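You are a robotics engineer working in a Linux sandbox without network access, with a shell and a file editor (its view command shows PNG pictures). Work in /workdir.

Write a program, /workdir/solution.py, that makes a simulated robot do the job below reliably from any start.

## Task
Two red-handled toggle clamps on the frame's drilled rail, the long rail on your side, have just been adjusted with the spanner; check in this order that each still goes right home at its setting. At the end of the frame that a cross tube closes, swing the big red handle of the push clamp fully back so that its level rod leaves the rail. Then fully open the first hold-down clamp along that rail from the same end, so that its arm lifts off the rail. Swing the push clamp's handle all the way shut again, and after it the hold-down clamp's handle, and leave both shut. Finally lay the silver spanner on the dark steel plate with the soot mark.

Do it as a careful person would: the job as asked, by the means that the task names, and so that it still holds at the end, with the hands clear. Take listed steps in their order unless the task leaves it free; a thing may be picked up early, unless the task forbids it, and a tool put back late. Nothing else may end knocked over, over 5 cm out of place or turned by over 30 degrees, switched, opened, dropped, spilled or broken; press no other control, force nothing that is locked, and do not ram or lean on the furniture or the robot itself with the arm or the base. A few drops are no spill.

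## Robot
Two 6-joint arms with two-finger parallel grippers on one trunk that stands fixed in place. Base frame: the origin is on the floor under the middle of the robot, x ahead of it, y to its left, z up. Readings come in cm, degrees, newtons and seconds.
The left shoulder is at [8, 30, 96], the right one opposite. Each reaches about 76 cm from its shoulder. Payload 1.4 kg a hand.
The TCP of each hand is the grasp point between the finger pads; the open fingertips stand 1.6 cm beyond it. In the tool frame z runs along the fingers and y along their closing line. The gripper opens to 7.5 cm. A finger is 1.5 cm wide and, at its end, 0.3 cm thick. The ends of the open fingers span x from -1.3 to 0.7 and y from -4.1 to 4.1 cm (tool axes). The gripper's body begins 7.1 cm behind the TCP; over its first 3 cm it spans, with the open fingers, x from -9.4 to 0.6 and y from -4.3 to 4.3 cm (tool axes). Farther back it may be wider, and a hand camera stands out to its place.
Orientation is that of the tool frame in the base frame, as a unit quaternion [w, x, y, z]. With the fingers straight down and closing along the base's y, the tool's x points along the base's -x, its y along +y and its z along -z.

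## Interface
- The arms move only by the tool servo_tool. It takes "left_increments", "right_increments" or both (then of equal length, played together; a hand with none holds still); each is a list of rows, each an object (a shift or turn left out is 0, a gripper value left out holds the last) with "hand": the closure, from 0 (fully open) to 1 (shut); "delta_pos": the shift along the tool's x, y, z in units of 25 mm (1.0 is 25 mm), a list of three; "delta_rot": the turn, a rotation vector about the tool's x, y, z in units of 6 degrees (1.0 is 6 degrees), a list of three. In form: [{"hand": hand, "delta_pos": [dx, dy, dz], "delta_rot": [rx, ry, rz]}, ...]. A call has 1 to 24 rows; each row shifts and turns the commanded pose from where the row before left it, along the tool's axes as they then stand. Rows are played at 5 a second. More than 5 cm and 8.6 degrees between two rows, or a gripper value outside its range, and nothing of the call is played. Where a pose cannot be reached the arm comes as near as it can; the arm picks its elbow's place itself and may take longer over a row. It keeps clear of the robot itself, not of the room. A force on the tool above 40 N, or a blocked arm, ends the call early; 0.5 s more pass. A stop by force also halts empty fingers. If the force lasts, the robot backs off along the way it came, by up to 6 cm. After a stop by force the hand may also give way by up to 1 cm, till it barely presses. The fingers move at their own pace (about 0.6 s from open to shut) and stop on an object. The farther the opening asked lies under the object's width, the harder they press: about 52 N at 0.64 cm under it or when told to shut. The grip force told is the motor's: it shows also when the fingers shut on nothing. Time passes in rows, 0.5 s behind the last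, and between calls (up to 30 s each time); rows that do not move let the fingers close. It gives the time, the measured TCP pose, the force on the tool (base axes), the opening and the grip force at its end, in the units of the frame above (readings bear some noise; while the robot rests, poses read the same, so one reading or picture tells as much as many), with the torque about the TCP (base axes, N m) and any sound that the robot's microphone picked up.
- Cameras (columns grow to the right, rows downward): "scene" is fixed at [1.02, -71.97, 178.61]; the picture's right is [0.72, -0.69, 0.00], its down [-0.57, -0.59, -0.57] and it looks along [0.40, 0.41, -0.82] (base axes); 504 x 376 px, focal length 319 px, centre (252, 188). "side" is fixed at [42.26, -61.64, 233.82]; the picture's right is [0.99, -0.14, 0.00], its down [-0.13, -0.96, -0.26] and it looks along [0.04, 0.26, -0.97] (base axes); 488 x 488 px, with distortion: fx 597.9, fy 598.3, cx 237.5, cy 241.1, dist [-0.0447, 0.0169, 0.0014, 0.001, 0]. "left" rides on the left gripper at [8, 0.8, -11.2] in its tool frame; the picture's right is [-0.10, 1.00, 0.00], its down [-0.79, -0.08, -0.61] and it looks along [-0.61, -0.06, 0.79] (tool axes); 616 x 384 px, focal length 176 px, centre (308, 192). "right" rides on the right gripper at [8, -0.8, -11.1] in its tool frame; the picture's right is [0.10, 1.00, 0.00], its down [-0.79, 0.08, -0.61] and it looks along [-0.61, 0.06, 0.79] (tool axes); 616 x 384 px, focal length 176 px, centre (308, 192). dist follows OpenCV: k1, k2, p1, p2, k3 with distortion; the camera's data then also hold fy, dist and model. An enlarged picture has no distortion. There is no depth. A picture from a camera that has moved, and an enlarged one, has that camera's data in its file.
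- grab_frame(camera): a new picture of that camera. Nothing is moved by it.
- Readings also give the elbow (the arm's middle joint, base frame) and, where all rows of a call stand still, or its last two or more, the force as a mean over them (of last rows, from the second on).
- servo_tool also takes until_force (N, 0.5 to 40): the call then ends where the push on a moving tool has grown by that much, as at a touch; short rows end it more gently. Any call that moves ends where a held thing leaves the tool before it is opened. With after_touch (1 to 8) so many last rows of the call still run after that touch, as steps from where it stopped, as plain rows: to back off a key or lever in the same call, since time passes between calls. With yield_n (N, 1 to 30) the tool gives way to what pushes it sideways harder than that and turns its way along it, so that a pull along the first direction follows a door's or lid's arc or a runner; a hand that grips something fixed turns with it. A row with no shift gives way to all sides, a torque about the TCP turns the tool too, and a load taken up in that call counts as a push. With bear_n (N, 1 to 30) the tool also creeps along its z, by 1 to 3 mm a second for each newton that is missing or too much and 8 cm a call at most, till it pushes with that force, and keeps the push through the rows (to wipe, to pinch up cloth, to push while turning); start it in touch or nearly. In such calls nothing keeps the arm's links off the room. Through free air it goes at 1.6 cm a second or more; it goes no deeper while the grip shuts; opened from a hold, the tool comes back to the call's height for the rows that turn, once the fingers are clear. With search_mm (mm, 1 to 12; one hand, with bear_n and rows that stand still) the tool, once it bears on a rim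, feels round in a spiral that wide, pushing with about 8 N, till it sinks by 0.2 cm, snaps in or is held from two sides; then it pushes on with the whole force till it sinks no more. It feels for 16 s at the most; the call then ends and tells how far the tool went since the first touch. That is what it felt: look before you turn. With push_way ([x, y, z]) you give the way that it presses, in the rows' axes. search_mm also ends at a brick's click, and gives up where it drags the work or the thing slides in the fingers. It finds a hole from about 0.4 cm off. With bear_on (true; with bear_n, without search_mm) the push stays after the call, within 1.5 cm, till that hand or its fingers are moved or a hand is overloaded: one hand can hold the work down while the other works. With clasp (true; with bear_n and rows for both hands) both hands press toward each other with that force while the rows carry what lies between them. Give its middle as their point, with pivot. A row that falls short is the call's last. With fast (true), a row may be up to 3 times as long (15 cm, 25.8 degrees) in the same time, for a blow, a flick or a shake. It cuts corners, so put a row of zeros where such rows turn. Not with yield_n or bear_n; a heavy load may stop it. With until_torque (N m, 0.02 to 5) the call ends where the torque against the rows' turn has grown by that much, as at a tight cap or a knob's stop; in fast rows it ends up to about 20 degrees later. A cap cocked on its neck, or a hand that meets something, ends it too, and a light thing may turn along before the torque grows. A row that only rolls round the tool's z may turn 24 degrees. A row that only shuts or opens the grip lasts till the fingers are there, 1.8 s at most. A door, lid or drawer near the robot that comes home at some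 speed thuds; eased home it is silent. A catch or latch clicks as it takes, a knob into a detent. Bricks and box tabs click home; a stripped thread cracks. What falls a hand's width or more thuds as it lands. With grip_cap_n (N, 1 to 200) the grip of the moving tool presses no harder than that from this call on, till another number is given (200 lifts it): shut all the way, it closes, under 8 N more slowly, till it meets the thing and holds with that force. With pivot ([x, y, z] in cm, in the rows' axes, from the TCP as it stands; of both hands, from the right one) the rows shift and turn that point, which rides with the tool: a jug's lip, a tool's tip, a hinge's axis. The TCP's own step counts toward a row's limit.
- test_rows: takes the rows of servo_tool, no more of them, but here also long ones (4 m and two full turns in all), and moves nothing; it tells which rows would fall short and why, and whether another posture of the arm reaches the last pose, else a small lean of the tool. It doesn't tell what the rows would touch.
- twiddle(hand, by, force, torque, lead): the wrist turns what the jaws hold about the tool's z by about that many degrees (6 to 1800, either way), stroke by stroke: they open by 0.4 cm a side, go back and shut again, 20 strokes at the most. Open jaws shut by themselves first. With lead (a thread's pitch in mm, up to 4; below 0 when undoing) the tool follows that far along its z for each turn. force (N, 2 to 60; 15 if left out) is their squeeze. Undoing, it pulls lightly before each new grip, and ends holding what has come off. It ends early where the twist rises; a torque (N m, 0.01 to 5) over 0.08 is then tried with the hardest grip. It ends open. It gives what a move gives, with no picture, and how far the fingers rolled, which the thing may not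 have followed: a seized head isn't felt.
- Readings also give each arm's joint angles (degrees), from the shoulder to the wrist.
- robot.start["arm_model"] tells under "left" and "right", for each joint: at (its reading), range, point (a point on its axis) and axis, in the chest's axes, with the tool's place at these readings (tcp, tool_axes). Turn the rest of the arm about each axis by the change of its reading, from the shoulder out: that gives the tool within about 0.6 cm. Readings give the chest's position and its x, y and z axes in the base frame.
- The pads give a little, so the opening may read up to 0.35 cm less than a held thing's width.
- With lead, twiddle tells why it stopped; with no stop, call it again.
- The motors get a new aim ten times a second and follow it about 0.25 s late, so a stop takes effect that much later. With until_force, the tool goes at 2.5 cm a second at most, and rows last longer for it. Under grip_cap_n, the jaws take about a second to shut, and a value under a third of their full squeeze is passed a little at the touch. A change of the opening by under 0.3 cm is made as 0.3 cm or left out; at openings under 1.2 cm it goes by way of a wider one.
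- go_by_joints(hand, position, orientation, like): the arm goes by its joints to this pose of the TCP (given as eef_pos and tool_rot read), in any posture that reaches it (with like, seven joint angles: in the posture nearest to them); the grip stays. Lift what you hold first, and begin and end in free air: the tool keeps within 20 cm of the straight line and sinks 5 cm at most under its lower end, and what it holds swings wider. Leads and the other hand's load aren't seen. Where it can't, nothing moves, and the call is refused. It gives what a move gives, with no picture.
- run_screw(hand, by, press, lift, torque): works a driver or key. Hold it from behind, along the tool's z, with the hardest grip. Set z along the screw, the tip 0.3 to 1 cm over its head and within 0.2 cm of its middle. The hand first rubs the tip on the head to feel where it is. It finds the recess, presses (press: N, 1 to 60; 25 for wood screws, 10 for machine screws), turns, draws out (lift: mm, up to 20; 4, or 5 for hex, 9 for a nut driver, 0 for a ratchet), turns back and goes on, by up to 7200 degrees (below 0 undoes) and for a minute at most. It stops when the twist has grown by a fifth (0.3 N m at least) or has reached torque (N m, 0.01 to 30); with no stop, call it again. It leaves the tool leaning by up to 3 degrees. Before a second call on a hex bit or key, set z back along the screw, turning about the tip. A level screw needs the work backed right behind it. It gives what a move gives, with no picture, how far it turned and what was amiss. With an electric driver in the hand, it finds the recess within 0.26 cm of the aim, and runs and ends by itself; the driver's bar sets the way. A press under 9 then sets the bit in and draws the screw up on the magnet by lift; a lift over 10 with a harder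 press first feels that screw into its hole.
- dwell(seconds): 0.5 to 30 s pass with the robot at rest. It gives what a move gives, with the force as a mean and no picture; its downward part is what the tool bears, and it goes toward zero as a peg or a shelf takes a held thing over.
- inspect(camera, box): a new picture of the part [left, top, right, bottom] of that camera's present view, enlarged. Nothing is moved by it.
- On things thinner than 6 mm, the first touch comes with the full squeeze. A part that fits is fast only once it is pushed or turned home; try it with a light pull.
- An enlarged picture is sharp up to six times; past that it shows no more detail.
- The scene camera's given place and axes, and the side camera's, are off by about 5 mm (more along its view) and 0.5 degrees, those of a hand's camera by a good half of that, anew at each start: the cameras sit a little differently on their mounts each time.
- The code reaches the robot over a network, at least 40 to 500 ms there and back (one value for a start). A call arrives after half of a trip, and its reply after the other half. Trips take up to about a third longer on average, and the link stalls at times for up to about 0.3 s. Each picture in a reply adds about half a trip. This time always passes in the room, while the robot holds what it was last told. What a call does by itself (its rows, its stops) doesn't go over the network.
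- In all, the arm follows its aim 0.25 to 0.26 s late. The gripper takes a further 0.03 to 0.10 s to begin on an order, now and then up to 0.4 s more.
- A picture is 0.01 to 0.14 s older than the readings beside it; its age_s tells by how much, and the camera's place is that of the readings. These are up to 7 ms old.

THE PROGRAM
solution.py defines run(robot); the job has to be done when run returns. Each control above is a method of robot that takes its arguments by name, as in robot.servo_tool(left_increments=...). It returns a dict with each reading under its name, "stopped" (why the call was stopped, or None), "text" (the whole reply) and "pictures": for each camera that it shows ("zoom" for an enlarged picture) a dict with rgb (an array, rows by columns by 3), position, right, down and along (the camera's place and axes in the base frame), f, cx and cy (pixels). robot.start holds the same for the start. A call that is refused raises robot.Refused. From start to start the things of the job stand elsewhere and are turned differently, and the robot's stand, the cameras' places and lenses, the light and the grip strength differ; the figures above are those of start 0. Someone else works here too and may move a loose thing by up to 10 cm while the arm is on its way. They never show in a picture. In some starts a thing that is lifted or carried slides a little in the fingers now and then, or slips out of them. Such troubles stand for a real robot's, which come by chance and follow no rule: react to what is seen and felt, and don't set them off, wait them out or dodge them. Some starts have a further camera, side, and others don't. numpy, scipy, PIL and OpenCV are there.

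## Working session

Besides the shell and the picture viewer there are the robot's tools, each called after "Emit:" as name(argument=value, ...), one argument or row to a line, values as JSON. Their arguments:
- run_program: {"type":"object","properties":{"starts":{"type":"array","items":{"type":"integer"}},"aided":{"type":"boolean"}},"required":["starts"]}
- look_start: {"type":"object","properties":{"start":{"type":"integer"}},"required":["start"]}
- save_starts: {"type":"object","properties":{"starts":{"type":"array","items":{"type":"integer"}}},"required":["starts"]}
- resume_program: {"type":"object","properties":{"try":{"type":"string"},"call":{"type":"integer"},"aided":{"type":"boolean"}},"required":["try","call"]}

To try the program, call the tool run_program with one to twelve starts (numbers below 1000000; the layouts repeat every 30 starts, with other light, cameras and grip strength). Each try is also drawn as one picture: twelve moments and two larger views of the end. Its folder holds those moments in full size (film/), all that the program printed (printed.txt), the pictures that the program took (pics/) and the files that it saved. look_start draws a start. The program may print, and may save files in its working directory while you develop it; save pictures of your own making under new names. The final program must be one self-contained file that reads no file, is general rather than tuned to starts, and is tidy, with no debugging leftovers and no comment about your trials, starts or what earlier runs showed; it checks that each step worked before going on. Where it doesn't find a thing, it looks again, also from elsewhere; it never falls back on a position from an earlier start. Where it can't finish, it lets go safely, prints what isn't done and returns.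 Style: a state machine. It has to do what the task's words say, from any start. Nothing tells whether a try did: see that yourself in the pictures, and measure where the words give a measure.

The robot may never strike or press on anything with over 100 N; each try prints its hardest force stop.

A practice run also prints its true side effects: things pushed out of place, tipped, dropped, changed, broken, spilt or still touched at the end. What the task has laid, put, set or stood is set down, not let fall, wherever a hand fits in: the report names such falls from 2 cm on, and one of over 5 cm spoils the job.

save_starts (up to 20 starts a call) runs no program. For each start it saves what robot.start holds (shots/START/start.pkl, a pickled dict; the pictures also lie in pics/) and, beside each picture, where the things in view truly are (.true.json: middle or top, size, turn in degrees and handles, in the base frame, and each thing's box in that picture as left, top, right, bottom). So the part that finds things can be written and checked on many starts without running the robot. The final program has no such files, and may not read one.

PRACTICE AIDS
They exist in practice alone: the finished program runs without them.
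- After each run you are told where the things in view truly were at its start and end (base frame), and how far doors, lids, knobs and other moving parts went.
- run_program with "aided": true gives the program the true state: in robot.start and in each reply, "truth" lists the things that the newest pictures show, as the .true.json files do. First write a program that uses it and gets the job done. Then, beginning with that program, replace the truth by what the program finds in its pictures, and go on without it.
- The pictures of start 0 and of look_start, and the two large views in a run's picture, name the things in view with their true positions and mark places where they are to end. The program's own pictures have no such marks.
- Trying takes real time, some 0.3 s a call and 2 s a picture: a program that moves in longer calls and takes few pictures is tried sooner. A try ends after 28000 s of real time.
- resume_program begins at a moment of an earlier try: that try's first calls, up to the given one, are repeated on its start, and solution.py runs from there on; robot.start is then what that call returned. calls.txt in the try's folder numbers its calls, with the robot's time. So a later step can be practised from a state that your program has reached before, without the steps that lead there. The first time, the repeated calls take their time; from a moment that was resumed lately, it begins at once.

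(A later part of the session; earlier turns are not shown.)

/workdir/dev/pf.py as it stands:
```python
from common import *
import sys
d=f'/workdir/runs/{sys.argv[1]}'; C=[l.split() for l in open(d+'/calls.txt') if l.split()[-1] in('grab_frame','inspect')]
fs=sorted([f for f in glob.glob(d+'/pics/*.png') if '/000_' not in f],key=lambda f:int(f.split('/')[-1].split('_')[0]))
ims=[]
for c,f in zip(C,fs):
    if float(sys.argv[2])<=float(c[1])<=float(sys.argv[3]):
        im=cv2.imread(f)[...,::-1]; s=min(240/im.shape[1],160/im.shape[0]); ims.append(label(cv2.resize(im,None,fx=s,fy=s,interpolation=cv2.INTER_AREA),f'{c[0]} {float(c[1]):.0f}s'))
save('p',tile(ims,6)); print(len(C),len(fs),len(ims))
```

Emit:
run_program(
  starts=[120022,123021,126013,129003,132005,135006,138025,141017,144009,147029],
)

```text
start 120022: the program ran to its end; ended at 411 s after 257 calls; force stops 0; side effects: none; picture: runs/032_start120022/film.png
truly, at the start (base frame, cm): near push clamp middle [60.7, -27.6, 95.4], turned to -0.0 degrees (shut 0.0, open 115.0); drilled rail near clamp middle [61.3, 0.4, 96.2], turned to -0.0 degrees (shut 0.0, open 62.0); spanner middle [22.1, -47.8, 76.5], turned -131.0 degrees; wide test plate middle [63.1, -50.7, 76.2], turned -10.0 degrees; far push clamp middle [60.7, 24.8, 95.4], turned to -0.0 degrees (shut 0.0, open 115.0); near push clamp plunger middle [63.4, -27.6, 91.2], slid to 0.04 (shut 0.0, open 3.0); far push clamp plunger middle [63.4, 24.8, 91.2], slid to 0.04 (shut 0.0, open 3.0); drilled rail far clamp middle [61.3, 50.6, 96.2], turned to -0.0 degrees (shut 0.0, open 62.0); drilled steel rail middle [71.6, 45.5, 91.0], turned 0.0 degrees; rubber mallet middle [27.0, -66.0, 78.9], turned 0.0 degrees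; tape measure middle [8.0, -48.0, 79.3], turned 30.0 degrees; drilled rail far clamp bar middle [70.4, 50.6, 96.7], turned to 0.0 degrees (shut 0.0, open 90.0); long flat bar middle [54.0, -66.0, 76.3], turned -3.0 degrees; degreaser spray trigger middle [8.1, -58.5, 94.0], turned to -0.0 degrees (shut 0.0, open 20.0); drilled rail near clamp bar middle [70.1, 0.4, 96.2], turned to 0.0 degrees (shut 0.0, open 90.0); end tube clamp bar middle [83.0, -25.0, 96.2], turned to 0.0 degrees (shut 0.0, open 90.0)
truly, at the end (base frame, cm): near push clamp middle [60.7, -27.6, 95.4], turned to -0.0 degrees (shut 0.0, open 115.0); drilled rail near clamp middle [61.3, 0.4, 96.2], turned to -0.0 degrees (shut 0.0, open 62.0); spanner middle [63.3, -50.7, 76.7], turned -22.0 degrees; wide test plate middle [63.1, -50.7, 76.2], turned -10.0 degrees; drilled rail far clamp middle [61.3, 50.6, 96.2], turned to -0.0 degrees (shut 0.0, open 62.0); near push clamp plunger middle [63.4, -27.6, 91.2], slid to 0.04 (shut 0.0, open 3.0); degreaser spray trigger middle [8.1, -58.5, 94.0], turned to -0.0 degrees (shut 0.0, open 20.0); anti-spatter spray trigger middle [-0.1, -48.0, 94.0], turned to -0.0 degrees (shut 0.0, open 20.0); far push clamp middle [60.7, 24.8, 95.4], turned to -0.0 degrees (shut 0.0, open 115.0); tape measure middle [8.0, -48.0, 79.3], turned 30.0 degrees
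truly, parts that move: near push clamp turns from 0 (shut) to 115 (open) degrees: -0 at the start, -0 to 115 on the way, -0 at the end; drilled rail near clamp turns from 0 (shut) to 62 (open) degrees: -0 at the start, -0 to 62 on the way, -0 at the end; far push clamp turns from 0 (shut) to 115 (open) degrees: -0 at the start, -0 to -0 on the way, -0 at the end; near push clamp plunger slides from 0 (shut) to 30 (open) mm: 0.4 at the start, 0.4 to 30 on the way, 0.4 at the end; far push clamp plunger slides from 0 (shut) to 30 (open) mm: 0.4 at the start, 0.4 to 0.4 on the way, 0.4 at the end; drilled rail far clamp turns from 0 (shut) to 62 (open) degrees: -0 at the start, -0 to -0 on the way, -0 at the end; drilled rail far clamp bar turns from 0 (shut) to 90 (open) degrees: 0 at the start, 0 to 0 on the way, 0 at the end; degreaser spray trigger turns from 0 (shut) to 20 (open) degrees: -0 at the start, -0 to -0 on the way, -0 at the end
Both clamps were opened fully and are shut again; the spanner lies on the plate.

start 123021: the program ran to its end; ended at 566 s after 330 calls; force stops 0; side effects: none; picture: runs/032_start123021/film.png
truly, at the start (base frame, cm): near push clamp middle [69.5, 9.3, 95.4], turned to -0.0 degrees (shut 0.0, open 115.0); drilled rail near clamp middle [50.1, 29.5, 96.2], turned to -0.0 degrees (shut 0.0, open 62.0); spanner middle [53.9, -34.8, 76.3], turned -14.0 degrees; wide test plate middle [73.3, -19.9, 76.2], turned 127.0 degrees; tape measure middle [46.7, -42.4, 79.3], turned 75.0 degrees; far push clamp middle [32.4, 46.3, 95.4], turned to -0.0 degrees (shut 0.0, open 115.0); far push clamp plunger middle [34.4, 48.2, 91.2], slid to 0.04 (shut 0.0, open 3.0); anti-spatter spray trigger middle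 [40.9, -48.1, 94.0], turned to -0.0 degrees (shut 0.0, open 20.0); anti-spatter spray middle [39.6, -50.9, 87.2], turned -115.0 degrees; degreaser spray trigger middle [54.1, -49.8, 94.0], turned to -0.0 degrees (shut 0.0, open 20.0); degreaser spray middle [52.0, -52.0, 87.2], turned -135.0 degrees; drilled rail near clamp bar middle [56.4, 35.7, 96.2], turned to 0.0 degrees (shut 0.0, open 90.0); plain cross tube middle [48.6, 62.5, 91.0], turned 45.0 degrees; cross tube clamp bar middle [47.2, 64.2, 96.2], turned to 0.0 degrees (shut 0.0, open 90.0); drilled steel rail middle [25.5, 68.7, 91.0], turned 45.0 degrees; drilled rail far clamp middle [14.6, 65.0, 96.2], turned to -0.0 degrees (shut 0.0, open 62.0)
truly, at the end (base frame, cm): near push clamp middle [69.5, 9.3, 95.4], turned to -0.0 degrees (shut 0.0, open 115.0); drilled rail near clamp middle [50.1, 29.5, 96.2], turned to -0.0 degrees (shut 0.0, open 62.0); spanner middle [74.5, -19.6, 76.7], turned -3.0 degrees; wide test plate middle [73.3, -19.9, 76.2], turned 127.0 degrees; far push clamp middle [32.4, 46.3, 95.4], turned to -0.0 degrees (shut 0.0, open 115.0); far push clamp plunger middle [34.4, 48.2, 91.2], slid to 0.04 (shut 0.0, open 3.0); anti-spatter spray trigger middle [40.9, -48.1, 94.0], turned to -0.0 degrees (shut 0.0, open 20.0); drilled rail far clamp middle [14.6, 65.0, 96.2], turned to -0.0 degrees (shut 0.0, open 62.0); cross tube clamp bar middle [47.2, 64.2, 96.2], turned to 0.0 degrees (shut 0.0, open 90.0); drilled rail near clamp bar middle [56.4, 35.7, 96.2], turned to 0.0 degrees (shut 0.0, open 90.0); cross tube clamp middle [41.0, 70.4, 96.2], turned to -0.0 degrees (shut 0.0, open 62.0); drilled rail far clamp bar middle [21.0, 71.4, 96.7], turned to 0.0 degrees (shut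 0.0, open 90.0); drilled steel rail middle [25.5, 68.7, 91.0], turned 45.0 degrees; plain cross tube middle [48.6, 62.5, 91.0], turned 45.0 degrees; degreaser spray trigger middle [54.1, -49.8, 94.0], turned to -0.0 degrees (shut 0.0, open 20.0); anti-spatter spray middle [39.6, -50.9, 87.2], turned -115.0 degrees
truly, parts that move: near push clamp turns from 0 (shut) to 115 (open) degrees: -0 at the start, -0 to 115 on the way, -0 at the end; drilled rail near clamp turns from 0 (shut) to 62 (open) degrees: -0 at the start, -0 to 62 on the way, -0 at the end; far push clamp turns from 0 (shut) to 115 (open) degrees: -0 at the start, -0 to -0 on the way, -0 at the end; far push clamp plunger slides from 0 (shut) to 30 (open) mm: 0.4 at the start, 0.4 to 0.4 on the way, 0.4 at the end; anti-spatter spray trigger turns from 0 (shut) to 20 (open) degrees: -0 at the start, -0 to -0 on the way, -0 at the end; degreaser spray trigger turns from 0 (shut) to 20 (open) degrees: -0 at the start, -0 to -0 on the way, -0 at the end; drilled rail near clamp bar turns from 0 (shut) to 90 (open) degrees: 0 at the start, -0.1 to 90 on the way, 0 at the end; cross tube clamp bar turns from 0 (shut) to 90 (open) degrees: 0 at the start, 0 to 0 on the way, 0 at the end
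Both clamps were opened fully and are shut again; the spanner lies on the plate.

start 126013: the program ran to its end; ended at 410 s after 261 calls; force stops 0; side effects: none; picture: runs/032_start126013/film.png
truly, at the start (base frame, cm): near push clamp middle [60.7, -27.6, 95.4], turned to -0.0 degrees (shut 0.0, open 115.0); drilled rail near clamp middle [61.3, 0.4, 96.2], turned to -0.0 degrees (shut 0.0, open 62.0); spanner middle [28.3, -44.0, 76.5], turned -15.0 degrees; wide test plate middle [55.9, -54.8, 76.2], turned 167.0 degrees; far push clamp middle [60.7, 24.8, 95.4], turned to -0.0 degrees (shut 0.0, open 115.0); near push clamp plunger middle [63.4, -27.6, 91.2], slid to 0.04 (shut 0.0, open 3.0); far push clamp plunger middle [63.4, 24.8, 91.2], slid to 0.04 (shut 0.0, open 3.0); drilled rail far clamp middle [61.3, 50.6, 96.2], turned to -0.0 degrees (shut 0.0, open 62.0); drilled steel rail middle [71.6, 45.5, 91.0], turned 0.0 degrees; rubber mallet middle [27.0, -66.0, 78.9], turned 0.0 degrees; tape measure middle [8.0, -48.0, 79.3], turned 30.0 degrees; drilled rail far clamp bar middle [70.4, 50.6, 96.7], turned to 0.0 degrees (shut 0.0, open 90.0); long flat bar middle [54.0, -66.0, 76.3], turned -3.0 degrees; degreaser spray trigger middle [8.1, -58.5, 94.0], turned to -0.0 degrees (shut 0.0, open 20.0); drilled rail near clamp bar middle [70.1, 0.4, 96.2], turned to 0.0 degrees (shut 0.0, open 90.0); anti-spatter spray trigger middle [-0.1, -48.0, 94.0], turned to -0.0 degrees (shut 0.0, open 20.0)
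truly, at the end (base frame, cm): near push clamp middle [60.7, -27.6, 95.4], turned to -0.0 degrees (shut 0.0, open 115.0); drilled rail near clamp middle [61.3, 0.4, 96.2], turned to -0.0 degrees (shut 0.0, open 62.0); spanner middle [55.6, -54.4, 76.7], turned -12.0 degrees; wide test plate middle [55.9, -54.8, 76.2], turned 167.0 degrees; degreaser spray trigger middle [8.1, -58.5, 94.0], turned to -0.0 degrees (shut 0.0, open 20.0); anti-spatter spray trigger middle [-0.1, -48.0, 94.0], turned to -0.0 degrees (shut 0.0, open 20.0); degreaser spray middle [5.0, -58.5, 87.2], turned -180.0 degrees; drilled rail far clamp middle [61.3, 50.6, 96.2], turned to -0.0 degrees (shut 0.0, open 62.0); tape measure middle [8.0, -48.0, 79.3], turned 30.0 degrees; rubber mallet middle [27.0, -66.0, 78.9], turned 0.0 degrees; anti-spatter spray middle [-3.0, -49.0, 87.2], turned -160.0 degrees; far push clamp middle [60.7, 24.8, 95.4], turned to -0.0 degrees (shut 0.0, open 115.0)
truly, parts that move: near push clamp turns from 0 (shut) to 115 (open) degrees: -0 at the start, -0 to 115 on the way, -0 at the end; drilled rail near clamp turns from 0 (shut) to 62 (open) degrees: -0 at the start, -0 to 62 on the way, -0 at the end; far push clamp turns from 0 (shut) to 115 (open) degrees: -0 at the start, -0 to -0 on the way, -0 at the end; near push clamp plunger slides from 0 (shut) to 30 (open) mm: 0.4 at the start, 0.4 to 30 on the way, 0.4 at the end; far push clamp plunger slides from 0 (shut) to 30 (open) mm: 0.4 at the start, 0.4 to 0.4 on the way, 0.4 at the end; drilled rail far clamp turns from 0 (shut) to 62 (open) degrees: -0 at the start, -0 to -0 on the way, -0 at the end; drilled rail far clamp bar turns from 0 (shut) to 90 (open) degrees: 0 at the start, 0 to 0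 on the way, 0 at the end; degreaser spray trigger turns from 0 (shut) to 20 (open) degrees: -0 at the start, -0 to -0 on the way, -0 at the end
Both clamps were opened fully and are shut again; the spanner lies on the plate.

start 129003: the program ran to its end; ended at 399 s after 261 calls; force stops 0; side effects: none; picture: runs/032_start129003/film.png
truly, at the start (base frame, cm): near push clamp middle [60.7, -27.6, 95.4], turned to -0.0 degrees (shut 0.0, open 115.0); drilled rail near clamp middle [61.3, 0.4, 96.2], turned to -0.0 degrees (shut 0.0, open 62.0); spanner middle [29.8, -47.8, 76.3], turned -66.0 degrees; wide test plate middle [57.6, -52.6, 76.2], turned -91.0 degrees; far push clamp middle [60.7, 24.8, 95.4], turned to -0.0 degrees (shut 0.0, open 115.0); near push clamp plunger middle [63.4, -27.6, 91.2], slid to 0.04 (shut 0.0, open 3.0); far push clamp plunger middle [63.4, 24.8, 91.2], slid to 0.04 (shut 0.0, open 3.0); drilled rail far clamp middle [61.3, 50.6, 96.2], turned to -0.0 degrees (shut 0.0, open 62.0); drilled steel rail middle [71.6, 45.5, 91.0], turned 0.0 degrees; drilled rail far clamp bar middle [70.4, 50.6, 96.7], turned to 0.0 degrees (shut 0.0, open 90.0); tape measure middle [8.0, -48.0, 79.3], turned 30.0 degrees; rubber mallet middle [27.0, -66.0, 78.9], turned 0.0 degrees; long flat bar middle [54.0, -66.0, 76.3], turned -3.0 degrees; degreaser spray trigger middle [8.1, -58.5, 94.0], turned to -0.0 degrees (shut 0.0, open 20.0); drilled rail near clamp bar middle [70.1, 0.4, 96.2], turned to 0.0 degrees (shut 0.0, open 90.0); anti-spatter spray trigger middle [-0.1, -48.0, 94.0], turned to -0.0 degrees (shut 0.0, open 20.0)
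truly, at the end (base frame, cm): near push clamp middle [60.7, -27.6, 95.4], turned to -0.0 degrees (shut 0.0, open 115.0); drilled rail near clamp middle [61.3, 0.4, 96.2], turned to -0.0 degrees (shut 0.0, open 62.0); spanner middle [57.8, -53.0, 76.8], turned -70.0 degrees; wide test plate middle [57.6, -52.6, 76.2], turned -91.0 degrees; degreaser spray trigger middle [8.1, -58.5, 94.0], turned to -0.0 degrees (shut 0.0, open 20.0); anti-spatter spray trigger middle [-0.1, -48.0, 94.0], turned to -0.0 degrees (shut 0.0, open 20.0); drilled rail far clamp middle [61.3, 50.6, 96.2], turned to -0.0 degrees (shut 0.0, open 62.0); far push clamp middle [60.7, 24.8, 95.4], turned to -0.0 degrees (shut 0.0, open 115.0); tape measure middle [8.0, -48.0, 79.3], turned 30.0 degrees; degreaser spray middle [5.0, -58.5, 87.2], turned -180.0 degrees; rubber mallet middle [27.0, -66.0, 78.9], turned 0.0 degrees; anti-spatter spray middle [-3.0, -49.0, 87.2], turned -160.0 degrees; far push clamp plunger middle [63.4, 24.8, 91.2], slid to 0.04 (shut 0.0, open 3.0); drilled rail far clamp bar middle [70.4, 50.6, 96.7], turned to 0.0 degrees (shut 0.0, open 90.0)
truly, parts that move: near push clamp turns from 0 (shut) to 115 (open) degrees: -0 at the start, -0 to 115 on the way, -0 at the end; drilled rail near clamp turns from 0 (shut) to 62 (open) degrees: -0 at the start, -0 to 62 on the way, -0 at the end; far push clamp turns from 0 (shut) to 115 (open) degrees: -0 at the start, -0 to -0 on the way, -0 at the end; near push clamp plunger slides from 0 (shut) to 30 (open) mm: 0.4 at the start, 0.4 to 30 on the way, 0.4 at the end; far push clamp plunger slides from 0 (shut) to 30 (open) mm: 0.4 at the start, 0.4 to 0.4 on the way, 0.4 at the end; drilled rail far clamp turns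 from 0 (shut) to 62 (open) degrees: -0 at the start, -0 to -0 on the way, -0 at the end; drilled rail far clamp bar turns from 0 (shut) to 90 (open) degrees: 0 at the start, 0 to 0 on the way, 0 at the end; degreaser spray trigger turns from 0 (shut) to 20 (open) degrees: -0 at the start, -0 to -0 on the way, -0 at the end
Both clamps were opened fully and are shut again; the spanner lies on the plate.

start 132005: the program ran to its end; ended at 392 s after 272 calls; force stops 0; side effects: none; picture: runs/032_start132005/film.png
truly, at the start (base frame, cm): near push clamp middle [62.4, 9.3, 95.4], turned to -0.0 degrees (shut 0.0, open 115.0); drilled rail near clamp middle [43.0, 29.5, 96.2], turned to -0.0 degrees (shut 0.0, open 62.0); spanner middle [58.3, -22.3, 76.5], turned -119.0 degrees; wide test plate middle [75.0, -8.8, 76.2], turned 138.0 degrees; tape measure middle [39.6, -42.4, 79.3], turned 75.0 degrees; drilled rail near clamp bar middle [49.3, 35.7, 96.2], turned to 0.0 degrees (shut 0.0, open 90.0); degreaser spray trigger middle [47.1, -49.8, 94.0], turned to -0.0 degrees (shut 0.0, open 20.0); anti-spatter spray middle [32.5, -50.9, 87.2], turned -115.0 degrees; degreaser spray middle [44.9, -52.0, 87.2], turned -135.0 degrees; near push clamp plunger middle [64.3, 11.2, 91.2], slid to 0.04 (shut 0.0, open 3.0); far push clamp middle [25.4, 46.3, 95.4], turned to -0.0 degrees (shut 0.0, open 115.0); far push clamp plunger middle [27.3, 48.2, 91.2], slid to 0.04 (shut 0.0, open 3.0); end tube clamp middle [70.1, 33.1, 96.2], turned to -0.0 degrees (shut 0.0, open 62.0); rubber mallet middle [65.8, -41.7, 78.9], turned 45.0 degrees; shop rag middle [53.0, -63.9, 76.3], its own corners [[53.5, -74.7, 76.3], [63.3, -63.6,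 76.3], [52.5, -53.6, 76.6], [42.7, -64.6, 76.3]], 100% lying open; end tube clamp bar middle [76.4, 26.9, 96.2], turned to 0.0 degrees (shut 0.0, open 90.0)
truly, at the end (base frame, cm): near push clamp middle [62.4, 9.3, 95.4], turned to -0.0 degrees (shut 0.0, open 115.0); drilled rail near clamp middle [43.0, 29.5, 96.2], turned to -0.0 degrees (shut 0.0, open 62.0); spanner middle [74.4, -8.5, 76.7], turned -161.0 degrees; wide test plate middle [75.0, -8.8, 76.2], turned 138.0 degrees; far push clamp middle [25.4, 46.3, 95.4], turned to -0.0 degrees (shut 0.0, open 115.0); anti-spatter spray trigger middle [33.8, -48.1, 94.0], turned to -0.0 degrees (shut 0.0, open 20.0); far push clamp plunger middle [27.3, 48.2, 91.2], slid to 0.04 (shut 0.0, open 3.0); degreaser spray trigger middle [47.1, -49.8, 94.0], turned to -0.0 degrees (shut 0.0, open 20.0); drilled rail near clamp bar middle [49.3, 35.7, 96.2], turned to 0.0 degrees (shut 0.0, open 90.0); plain cross tube middle [41.6, 62.5, 91.0], turned 45.0 degrees; anti-spatter spray middle [32.5, -50.9, 87.2], turned -115.0 degrees; degreaser spray middle [44.9, -52.0, 87.2], turned -135.0 degrees; drilled steel rail middle [18.4, 68.7, 91.0], turned 45.0 degrees; tape measure middle [39.6, -42.4, 79.3], turned 75.0 degrees; part-welded steel frame middle [28.0, 78.2, 91.0], turned 45.0 degrees; plain rail near clamp bar middle [68.7, 55.0, 96.2], turned to 0.0 degrees (shut 0.0, open 90.0)
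truly, parts that move: near push clamp turns from 0 (shut) to 115 (open) degrees: -0 at the start, -0 to 115 on the way, -0 at the end; drilled rail near clamp turns from 0 (shut) to 62 (open) degrees: -0 at the start, -0 to 62 on the way, -0 at the end; drilled rail near clamp bar turns from 0 (shut) to 90 (open) degrees: 0 at the start, -0.2 to 90 on the way, 0 at the end; degreaser spray trigger turns from 0 (shut) to 20 (open) degrees: -0 at the start, -0 to -0 on the way, -0 at the end; near push clamp plunger slides from 0 (shut) to 30 (open) mm: 0.4 at the start, 0.4 to 30 on the way, 0.4 at the end; far push clamp turns from 0 (shut) to 115 (open) degrees: -0 at the start, -0 to -0 on the way, -0 at the end; far push clamp plunger slides from 0 (shut) to 30 (open) mm: 0.4 at the start, 0.4 to 0.4 on the way, 0.4 at the end; end tube clamp turns from 0 (shut) to 62 (open) degrees: -0 at the start, -0 to -0 on the way, -0 at the end
Both clamps were opened fully and are shut again; the spanner lies on the plate.

start 135006: the program ran to its end; ended at 405 s after 260 calls; force stops 0; side effects: none; picture: runs/032_start135006/film.png
truly, at the start (base frame, cm): near push clamp middle [65.7, -32.6, 95.4], turned to -0.0 degrees (shut 0.0, open 115.0); drilled rail near clamp middle [66.3, -4.6, 96.2], turned to -0.0 degrees (shut 0.0, open 62.0); spanner middle [30.3, -52.8, 76.4], turned 92.0 degrees; wide test plate middle [55.8, -52.8, 76.2], turned -27.0 degrees; far push clamp middle [65.7, 19.8, 95.4], turned to -0.0 degrees (shut 0.0, open 115.0); near push clamp plunger middle [68.4, -32.6, 91.2], slid to 0.04 (shut 0.0, open 3.0); far push clamp plunger middle [68.4, 19.8, 91.2], slid to 0.04 (shut 0.0, open 3.0); drilled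 rail far clamp middle [66.3, 45.6, 96.2], turned to -0.0 degrees (shut 0.0, open 62.0); tape measure middle [13.0, -53.0, 79.3], turned 30.0 degrees; drilled steel rail middle [76.6, 40.5, 91.0], turned 0.0 degrees; drilled rail far clamp bar middle [75.4, 45.6, 96.7], turned to 0.0 degrees (shut 0.0, open 90.0); anti-spatter spray trigger middle [4.9, -53.0, 94.0], turned to -0.0 degrees (shut 0.0, open 20.0); rubber mallet middle [32.0, -71.0, 78.9], turned 0.0 degrees; degreaser spray trigger middle [13.1, -63.5, 94.0], turned to -0.0 degrees (shut 0.0, open 20.0); drilled rail near clamp bar middle [75.1, -4.6, 96.2], turned to 0.0 degrees (shut 0.0, open 90.0)
truly, at the end (base frame, cm): near push clamp middle [65.7, -32.6, 95.4], turned to -0.0 degrees (shut 0.0, open 115.0); drilled rail near clamp middle [66.3, -4.6, 96.2], turned to -0.0 degrees (shut 0.0, open 62.0); spanner middle [54.7, -52.4, 76.8], turned 144.0 degrees; wide test plate middle [55.8, -52.8, 76.2], turned -27.0 degrees; anti-spatter spray trigger middle [4.9, -53.0, 94.0], turned to -0.0 degrees (shut 0.0, open 20.0); degreaser spray trigger middle [13.1, -63.5, 94.0], turned to -0.0 degrees (shut 0.0, open 20.0); drilled rail far clamp middle [66.3, 45.6, 96.2], turned to -0.0 degrees (shut 0.0, open 62.0); near push clamp plunger middle [68.4, -32.6, 91.2], slid to 0.04 (shut 0.0, open 3.0); tape measure middle [13.0, -53.0, 79.3], turned 30.0 degrees
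truly, parts that move: near push clamp turns from 0 (shut) to 115 (open) degrees: -0 at the start, -0 to 115 on the way, -0 at the end; drilled rail near clamp turns from 0 (shut) to 62 (open) degrees: -0 at the start, -0 to 62 on the way, -0 at the end; far push clamp turns from 0 (shut) to 115 (open) degrees: -0 at the start, -0 to -0 on the way, -0 at the end; near push clamp plunger slides from 0 (shut) to 30 (open) mm: 0.4 at the start, 0.4 to 30 on the way, 0.4 at the end; far push clamp plunger slides from 0 (shut) to 30 (open) mm: 0.4 at the start, 0.4 to 0.4 on the way, 0.4 at the end; drilled rail far clamp turns from 0 (shut) to 62 (open) degrees: -0 at the start, -0 to -0 on the way, -0 at the end; drilled rail far clamp bar turns from 0 (shut) to 90 (open) degrees: 0 at the start, 0 to 0 on the way, 0 at the end; anti-spatter spray trigger turns from 0 (shut) to 20 (open) degrees: -0 at the start, -0 to -0 on the way, -0 at the end
Both clamps were opened fully and are shut again; the spanner lies on the plate.

start 138025: the program ran to its end; ended at 372 s after 245 calls; force stops 1, the hardest at 40 N; side effects: none; picture: runs/032_start138025/film.png
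truly, at the start (base frame, cm): near push clamp middle [55.7, -22.6, 95.4], turned to -0.0 degrees (shut 0.0, open 115.0); drilled rail near clamp middle [56.3, 5.4, 96.2], turned to -0.0 degrees (shut 0.0, open 62.0); spanner middle [19.0, -42.7, 76.5], turned 122.0 degrees; wide test plate middle [39.2, -46.1, 76.2], turned 36.0 degrees; tape measure middle [2.5, -45.5, 79.3], turned -6.0 degrees; degreaser spray trigger middle [3.1, -53.5, 94.0], turned to -0.0 degrees (shut 0.0, open 20.0); rubber mallet middle [22.0, -61.0, 78.9], turned 0.0 degrees; far push clamp middle [55.7, 29.8, 95.4], turned to -0.0 degrees (shut 0.0, open 115.0); anti-spatter spray trigger middle [-4.9, -45.7, 94.0], turned to -0.0 degrees (shut 0.0, open 20.0); degreaser spray middle [0.0, -53.5, 87.2], turned 180.0 degrees; far push clamp plunger middle [58.4, 29.8, 91.2], slid to 0.04 (shut 0.0, open 3.0); near push clamp plunger middle [58.4, -22.6, 91.2], slid to 0.04 (shut 0.0, open 3.0); anti-spatter spray middle [-8.0, -45.6, 87.2], turned 178.0 degrees; long flat bar middle [49.0, -61.0, 76.3], turned -3.0 degrees; paint marker middle [23.0, -71.0, 76.9], turned 10.0 degrees; drilled rail far clamp middle [56.3, 55.6, 96.2], turned to -0.0 degrees (shut 0.0, open 62.0)
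truly, at the end (base frame, cm): near push clamp middle [55.7, -22.6, 95.4], turned to -0.0 degrees (shut 0.0, open 115.0); drilled rail near clamp middle [56.3, 5.4, 96.2], turned to -0.0 degrees (shut 0.0, open 62.0); spanner middle [38.7, -46.3, 76.8], turned -154.0 degrees; wide test plate middle [39.2, -46.1, 76.2], turned 36.0 degrees; degreaser spray trigger middle [3.1, -53.5, 94.0], turned to -0.0 degrees (shut 0.0, open 20.0); anti-spatter spray trigger middle [-4.9, -45.7, 94.0], turned to -0.0 degrees (shut 0.0, open 20.0); degreaser spray middle [0.0, -53.5, 87.2], turned 180.0 degrees; drilled rail far clamp middle [56.3, 55.6, 96.2], turned to -0.0 degrees (shut 0.0, open 62.0); far push clamp middle [55.7, 29.8, 95.4], turned to -0.0 degrees (shut 0.0, open 115.0); far push clamp plunger middle [58.4, 29.8, 91.2], slid to 0.04 (shut 0.0, open 3.0); tape measure middle [2.5, -45.5, 79.3], turned -6.0 degrees; anti-spatter spray middle [-8.0, -45.6, 87.2], turned 178.0 degrees; rubber mallet middle [22.0, -61.0, 78.9], turned 0.0 degrees; drilled rail far clamp bar middle [65.4, 55.6, 96.7], turned to 0.0 degrees (shut 0.0, open 90.0); paint marker middle [23.0, -71.0, 76.9], turned 10.0 degrees; shop rag middle [-2.8, -67.7, 76.3], its own corners [[-10.0, -75.7, 76.3], [4.8, -74.8, 76.3], [4.2, -60.1, 76.6], [-10.5, -60.9, 76.3]], 100% lying open
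truly, parts that move: near push clamp turns from 0 (shut) to 115 (open) degrees: -0 at the start, -0 to 115 on the way, -0 at the end; drilled rail near clamp turns from 0 (shut) to 62 (open) degrees: -0 at the start, -0 to 62 on the way, -0 at the end; degreaser spray trigger turns from 0 (shut) to 20 (open) degrees: -0 at the start, -0 to -0 on the way, -0 at the end; far push clamp turns from 0 (shut) to 115 (open) degrees: -0 at the start, -0 to -0 on the way, -0 at the end; anti-spatter spray trigger turns from 0 (shut) to 20 (open) degrees: -0 at the start, -0 to -0 on the way, -0 at the end; far push clamp plunger slides from 0 (shut) to 30 (open) mm: 0.4 at the start, 0.4 to 0.4 on the way, 0.4 at the end; near push clamp plunger slides from 0 (shut) to 30 (open) mm: 0.4 at the start, 0.4 to 30 on the way, 0.4 at the end; drilled rail far clamp turns from 0 (shut) to 62 (open) degrees: -0 at the start, -0 to -0 on the way, -0 at the end
Both clamps were opened fully and are shut again; the spanner lies on the plate.

start 141017: the program ran to its end; ended at 423 s after 255 calls; force stops 0; side effects: none; picture: runs/032_start141017/film.png
truly, at the start (base frame, cm): near push clamp middle [55.7, -27.6, 95.4], turned to -0.0 degrees (shut 0.0, open 115.0); drilled rail near clamp middle [56.3, 0.4, 96.2], turned to -0.0 degrees (shut 0.0, open 62.0); spanner middle [22.9, -46.4, 76.5], turned -41.0 degrees; wide test plate middle [56.8, -42.2, 76.2], turned -7.0 degrees; far push clamp middle [55.7, 24.8, 95.4], turned to -0.0 degrees (shut 0.0, open 115.0); near push clamp plunger middle [58.4, -27.6, 91.2], slid to 0.04 (shut 0.0, open 3.0); far push clamp plunger middle [58.4, 24.8, 91.2], slid to 0.04 (shut 0.0, open 3.0); drilled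 rail far clamp middle [56.3, 50.6, 96.2], turned to -0.0 degrees (shut 0.0, open 62.0); drilled steel rail middle [66.6, 45.5, 91.0], turned 0.0 degrees; drilled rail far clamp bar middle [65.4, 50.6, 96.7], turned to 0.0 degrees (shut 0.0, open 90.0); rubber mallet middle [22.0, -66.0, 78.9], turned 0.0 degrees; long flat bar middle [49.0, -66.0, 76.3], turned -3.0 degrees; plain cross tube middle [78.6, 24.8, 91.0], turned 0.0 degrees; end tube clamp bar middle [78.0, -25.0, 96.2], turned to 0.0 degrees (shut 0.0, open 90.0); drilled rail near clamp bar middle [65.1, 0.4, 96.2], turned to 0.0 degrees (shut 0.0, open 90.0); cross tube clamp bar middle [78.8, 27.0, 96.2], turned to 0.0 degrees (shut 0.0, open 90.0)
truly, at the end (base frame, cm): near push clamp middle [55.7, -27.6, 95.4], turned to -0.0 degrees (shut 0.0, open 115.0); drilled rail near clamp middle [56.3, 0.4, 96.2], turned to -0.0 degrees (shut 0.0, open 62.0); spanner middle [56.6, -41.6, 76.7], turned -119.0 degrees; wide test plate middle [56.8, -42.2, 76.2], turned -7.0 degrees; degreaser spray trigger middle [3.1, -58.5, 94.0], turned to -0.0 degrees (shut 0.0, open 20.0); drilled rail far clamp middle [56.3, 50.6, 96.2], turned to -0.0 degrees (shut 0.0, open 62.0); anti-spatter spray trigger middle [-5.1, -48.0, 94.0], turned to -0.0 degrees (shut 0.0, open 20.0); far push clamp middle [55.7, 24.8, 95.4], turned to -0.0 degrees (shut 0.0, open 115.0); rubber mallet middle [22.0, -66.0, 78.9], turned 0.0 degrees; drilled rail far clamp bar middle [65.4, 50.6, 96.7], turned to 0.0 degrees (shut 0.0, open 90.0); degreaser spray middle [0.0, -58.5, 87.2], turned -180.0 degrees; far push clamp plunger middle [58.4, 24.8, 91.2], slid to 0.04 (shut 0.0, open 3.0); tape measure middle [3.0, -48.0,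 79.3], turned 30.0 degrees; drilled steel rail middle [66.6, 45.6, 91.0], turned 0.0 degrees
truly, parts that move: near push clamp turns from 0 (shut) to 115 (open) degrees: -0 at the start, -0 to 115 on the way, -0 at the end; drilled rail near clamp turns from 0 (shut) to 62 (open) degrees: -0 at the start, -0 to 62 on the way, -0 at the end; far push clamp turns from 0 (shut) to 115 (open) degrees: -0 at the start, -0 to -0 on the way, -0 at the end; near push clamp plunger slides from 0 (shut) to 30 (open) mm: 0.4 at the start, 0.4 to 30 on the way, 0.4 at the end; far push clamp plunger slides from 0 (shut) to 30 (open) mm: 0.4 at the start, 0.4 to 0.4 on the way, 0.4 at the end; drilled rail far clamp turns from 0 (shut) to 62 (open) degrees: -0 at the start, -0 to -0 on the way, -0 at the end; drilled rail far clamp bar turns from 0 (shut) to 90 (open) degrees: 0 at the start, 0 to 0 on the way, 0 at the end; end tube clamp bar turns from 0 (shut) to 90 (open) degrees: 0 at the start, 0 to 0 on the way, 0 at the end
Both clamps were opened fully and are shut again; the spanner lies on the plate.

start 144009: the program ran to its end; ended at 398 s after 259 calls; force stops 0; side effects: none; picture: runs/032_start144009/film.png
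truly, at the start (base frame, cm): near push clamp middle [65.7, -27.6, 95.4], turned to -0.0 degrees (shut 0.0, open 115.0); drilled rail near clamp middle [66.3, 0.4, 96.2], turned to -0.0 degrees (shut 0.0, open 62.0); spanner middle [30.2, -46.5, 76.5], turned 43.0 degrees; wide test plate middle [65.3, -50.4, 76.2], turned -44.0 degrees; far push clamp middle [65.7, 24.8, 95.4], turned to -0.0 degrees (shut 0.0, open 115.0); near push clamp plunger middle [68.4, -27.6, 91.2], slid to 0.04 (shut 0.0, open 3.0); far push clamp plunger middle [68.4, 24.8, 91.2], slid to 0.04 (shut 0.0, open 3.0); tape measure middle [13.0, -48.0, 79.3], turned 30.0 degrees; drilled rail far clamp middle [66.3, 50.6, 96.2], turned to -0.0 degrees (shut 0.0, open 62.0); rubber mallet middle [32.0, -66.0, 78.9], turned 0.0 degrees; degreaser spray trigger middle [13.1, -58.5, 94.0], turned to -0.0 degrees (shut 0.0, open 20.0); anti-spatter spray trigger middle [4.9, -48.0, 94.0], turned to -0.0 degrees (shut 0.0, open 20.0); drilled steel rail middle [76.6, 45.5, 91.0], turned 0.0 degrees; degreaser spray middle [10.0, -58.5, 87.2], turned -180.0 degrees; drilled rail far clamp bar middle [75.4, 50.6, 96.7], turned to 0.0 degrees (shut 0.0, open 90.0); long flat bar middle [59.0, -66.0, 76.3], turned -3.0 degrees
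truly, at the end (base frame, cm): near push clamp middle [65.7, -27.6, 95.4], turned to -0.0 degrees (shut 0.0, open 115.0); drilled rail near clamp middle [66.3, 0.4, 96.2], turned to -0.0 degrees (shut 0.0, open 62.0); spanner middle [64.8, -50.4, 76.7], turned -35.0 degrees; wide test plate middle [65.3, -50.4, 76.2], turned -44.0 degrees; degreaser spray trigger middle [13.1, -58.5, 94.0], turned to -0.0 degrees (shut 0.0, open 20.0); anti-spatter spray trigger middle [4.9, -48.0, 94.0], turned to -0.0 degrees (shut 0.0, open 20.0); degreaser spray middle [10.0, -58.5, 87.2], turned -180.0 degrees; tape measure middle [13.0, -48.0, 79.3], turned 30.0 degrees; drilled rail far clamp middle [66.3, 50.6, 96.2], turned to -0.0 degrees (shut 0.0, open 62.0); anti-spatter spray middle [2.0, -49.0, 87.2], turned -160.0 degrees; rubber mallet middle [32.0, -66.0, 78.9], turned 0.0 degrees
truly, parts that move: near push clamp turns from 0 (shut) to 115 (open) degrees: -0 at the start, -0 to 115 on the way, -0 at the end; drilled rail near clamp turns from 0 (shut) to 62 (open) degrees: -0 at the start, -0 to 62 on the way, -0 at the end; far push clamp turns from 0 (shut) to 115 (open) degrees: -0 at the start, -0 to -0 on the way, -0 at the end; near push clamp plunger slides from 0 (shut) to 30 (open) mm: 0.4 at the start, 0.4 to 30 on the way, 0.4 at the end; far push clamp plunger slides from 0 (shut) to 30 (open) mm: 0.4 at the start, 0.4 to 0.4 on the way, 0.4 at the end; drilled rail far clamp turns from 0 (shut) to 62 (open) degrees: -0 at the start, -0 to -0 on the way, -0 at the end; degreaser spray trigger turns from 0 (shut) to 20 (open) degrees: -0 at the start, -0 to -0 on the way, -0 at the end; anti-spatter spray trigger turns from 0 (shut) to 20 (open) degrees: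 -0 at the start, -0 to -0 on the way, -0 at the end
Both clamps were opened fully and are shut again; the spanner lies on the plate.

start 147029: the program ran to its end; ended at 398 s after 255 calls; force stops 0; side effects: none; picture: runs/032_start147029/film.png
truly, at the start (base frame, cm): near push clamp middle [65.7, -32.6, 95.4], turned to -0.0 degrees (shut 0.0, open 115.0); drilled rail near clamp middle [66.3, -4.6, 96.2], turned to -0.0 degrees (shut 0.0, open 62.0); spanner middle [29.6, -55.3, 76.5], turned -148.0 degrees; wide test plate middle [67.1, -50.0, 76.2], turned 109.0 degrees; far push clamp middle [65.7, 19.8, 95.4], turned to -0.0 degrees (shut 0.0, open 115.0); near push clamp plunger middle [68.4, -32.6, 91.2], slid to 0.04 (shut 0.0, open 3.0); far push clamp plunger middle [68.4, 19.8, 91.2], slid to 0.04 (shut 0.0, open 3.0); drilled rail far clamp middle [66.3, 45.6, 96.2], turned to -0.0 degrees (shut 0.0, open 62.0); tape measure middle [13.0, -53.0, 79.3], turned 30.0 degrees; drilled steel rail middle [76.6, 40.5, 91.0], turned 0.0 degrees; drilled rail far clamp bar middle [75.4, 45.6, 96.7], turned to 0.0 degrees (shut 0.0, open 90.0); anti-spatter spray trigger middle [4.9, -53.0, 94.0], turned to -0.0 degrees (shut 0.0, open 20.0); rubber mallet middle [32.0, -71.0, 78.9], turned 0.0 degrees; drilled rail near clamp bar middle [75.1, -4.6, 96.2], turned to 0.0 degrees (shut 0.0, open 90.0)
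truly, at the end (base frame, cm): near push clamp middle [65.7, -32.6, 95.4], turned to -0.0 degrees (shut 0.0, open 115.0); drilled rail near clamp middle [66.3, -4.6, 96.2], turned to -0.0 degrees (shut 0.0, open 62.0); spanner middle [68.3, -51.2, 76.8], turned -41.0 degrees; wide test plate middle [67.1, -50.0, 76.2], turned 109.0 degrees; anti-spatter spray trigger middle [4.9, -53.0, 94.0], turned to -0.0 degrees (shut 0.0, open 20.0); drilled rail far clamp middle [66.3, 45.6, 96.2], turned to -0.0 degrees (shut 0.0, open 62.0); tape measure middle [13.0, -53.0, 79.3], turned 30.0 degrees; degreaser spray middle [10.0, -63.5, 87.2], turned -180.0 degrees; anti-spatter spray middle [2.0, -54.0, 87.2], turned -160.0 degrees
truly, parts that move: near push clamp turns from 0 (shut) to 115 (open) degrees: -0 at the start, -0 to 115 on the way, -0 at the end; drilled rail near clamp turns from 0 (shut) to 62 (open) degrees: -0 at the start, -0 to 62 on the way, -0 at the end; far push clamp turns from 0 (shut) to 115 (open) degrees: -0 at the start, -0 to -0 on the way, -0 at the end; near push clamp plunger slides from 0 (shut) to 30 (open) mm: 0.4 at the start, 0.4 to 30 on the way, 0.4 at the end; far push clamp plunger slides from 0 (shut) to 30 (open) mm: 0.4 at the start, 0.4 to 0.4 on the way, 0.4 at the end; drilled rail far clamp turns from 0 (shut) to 62 (open) degrees: -0 at the start, -0 to -0 on the way, -0 at the end; drilled rail far clamp bar turns from 0 (shut) to 90 (open) degrees: 0 at the start, 0 to 0 on the way, 0 at the end; anti-spatter spray trigger turns from 0 (shut) to 20 (open) degrees: -0 at the start, -0 to -0 on the way, -0 at the end
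Both clamps were opened fully and are shut again; the spanner lies on the plate.
```

```bash
cd /workdir/dev; cat > pat.py <<'E'
import sys,glob,re
for d in sorted(glob.glob(f'/workdir/runs/{sys.argv[1]}_start*')):
    s=''.join({'s':'.','g':'G','i':'i'}[l.split()[-1][0]] if 'go_by' not in l else 'J' for l in open(d+'/calls.txt'))
    print(d.split('start')[-1],len(s),'calls after each grip:',[len(m) for m in re.findall(r'G\.{6,}G(\.+)(?=G|i)',s)],'J' in s)
E
python3 pat.py 032; python3 pf.py 032_start123021 400 570
```

```text
120022 257 calls after each grip: [16] False
123021 330 calls after each grip: [21, 17] False
126013 261 calls after each grip: [16] False
129003 261 calls after each grip: [16] False
132005 272 calls after each grip: [16] False
135006 260 calls after each grip: [16] False
138025 245 calls after each grip: [16] False
141017 255 calls after each grip: [16] False
144009 259 calls after each grip: [17] False
147029 255 calls after each grip: [15] False
64 64 22
```

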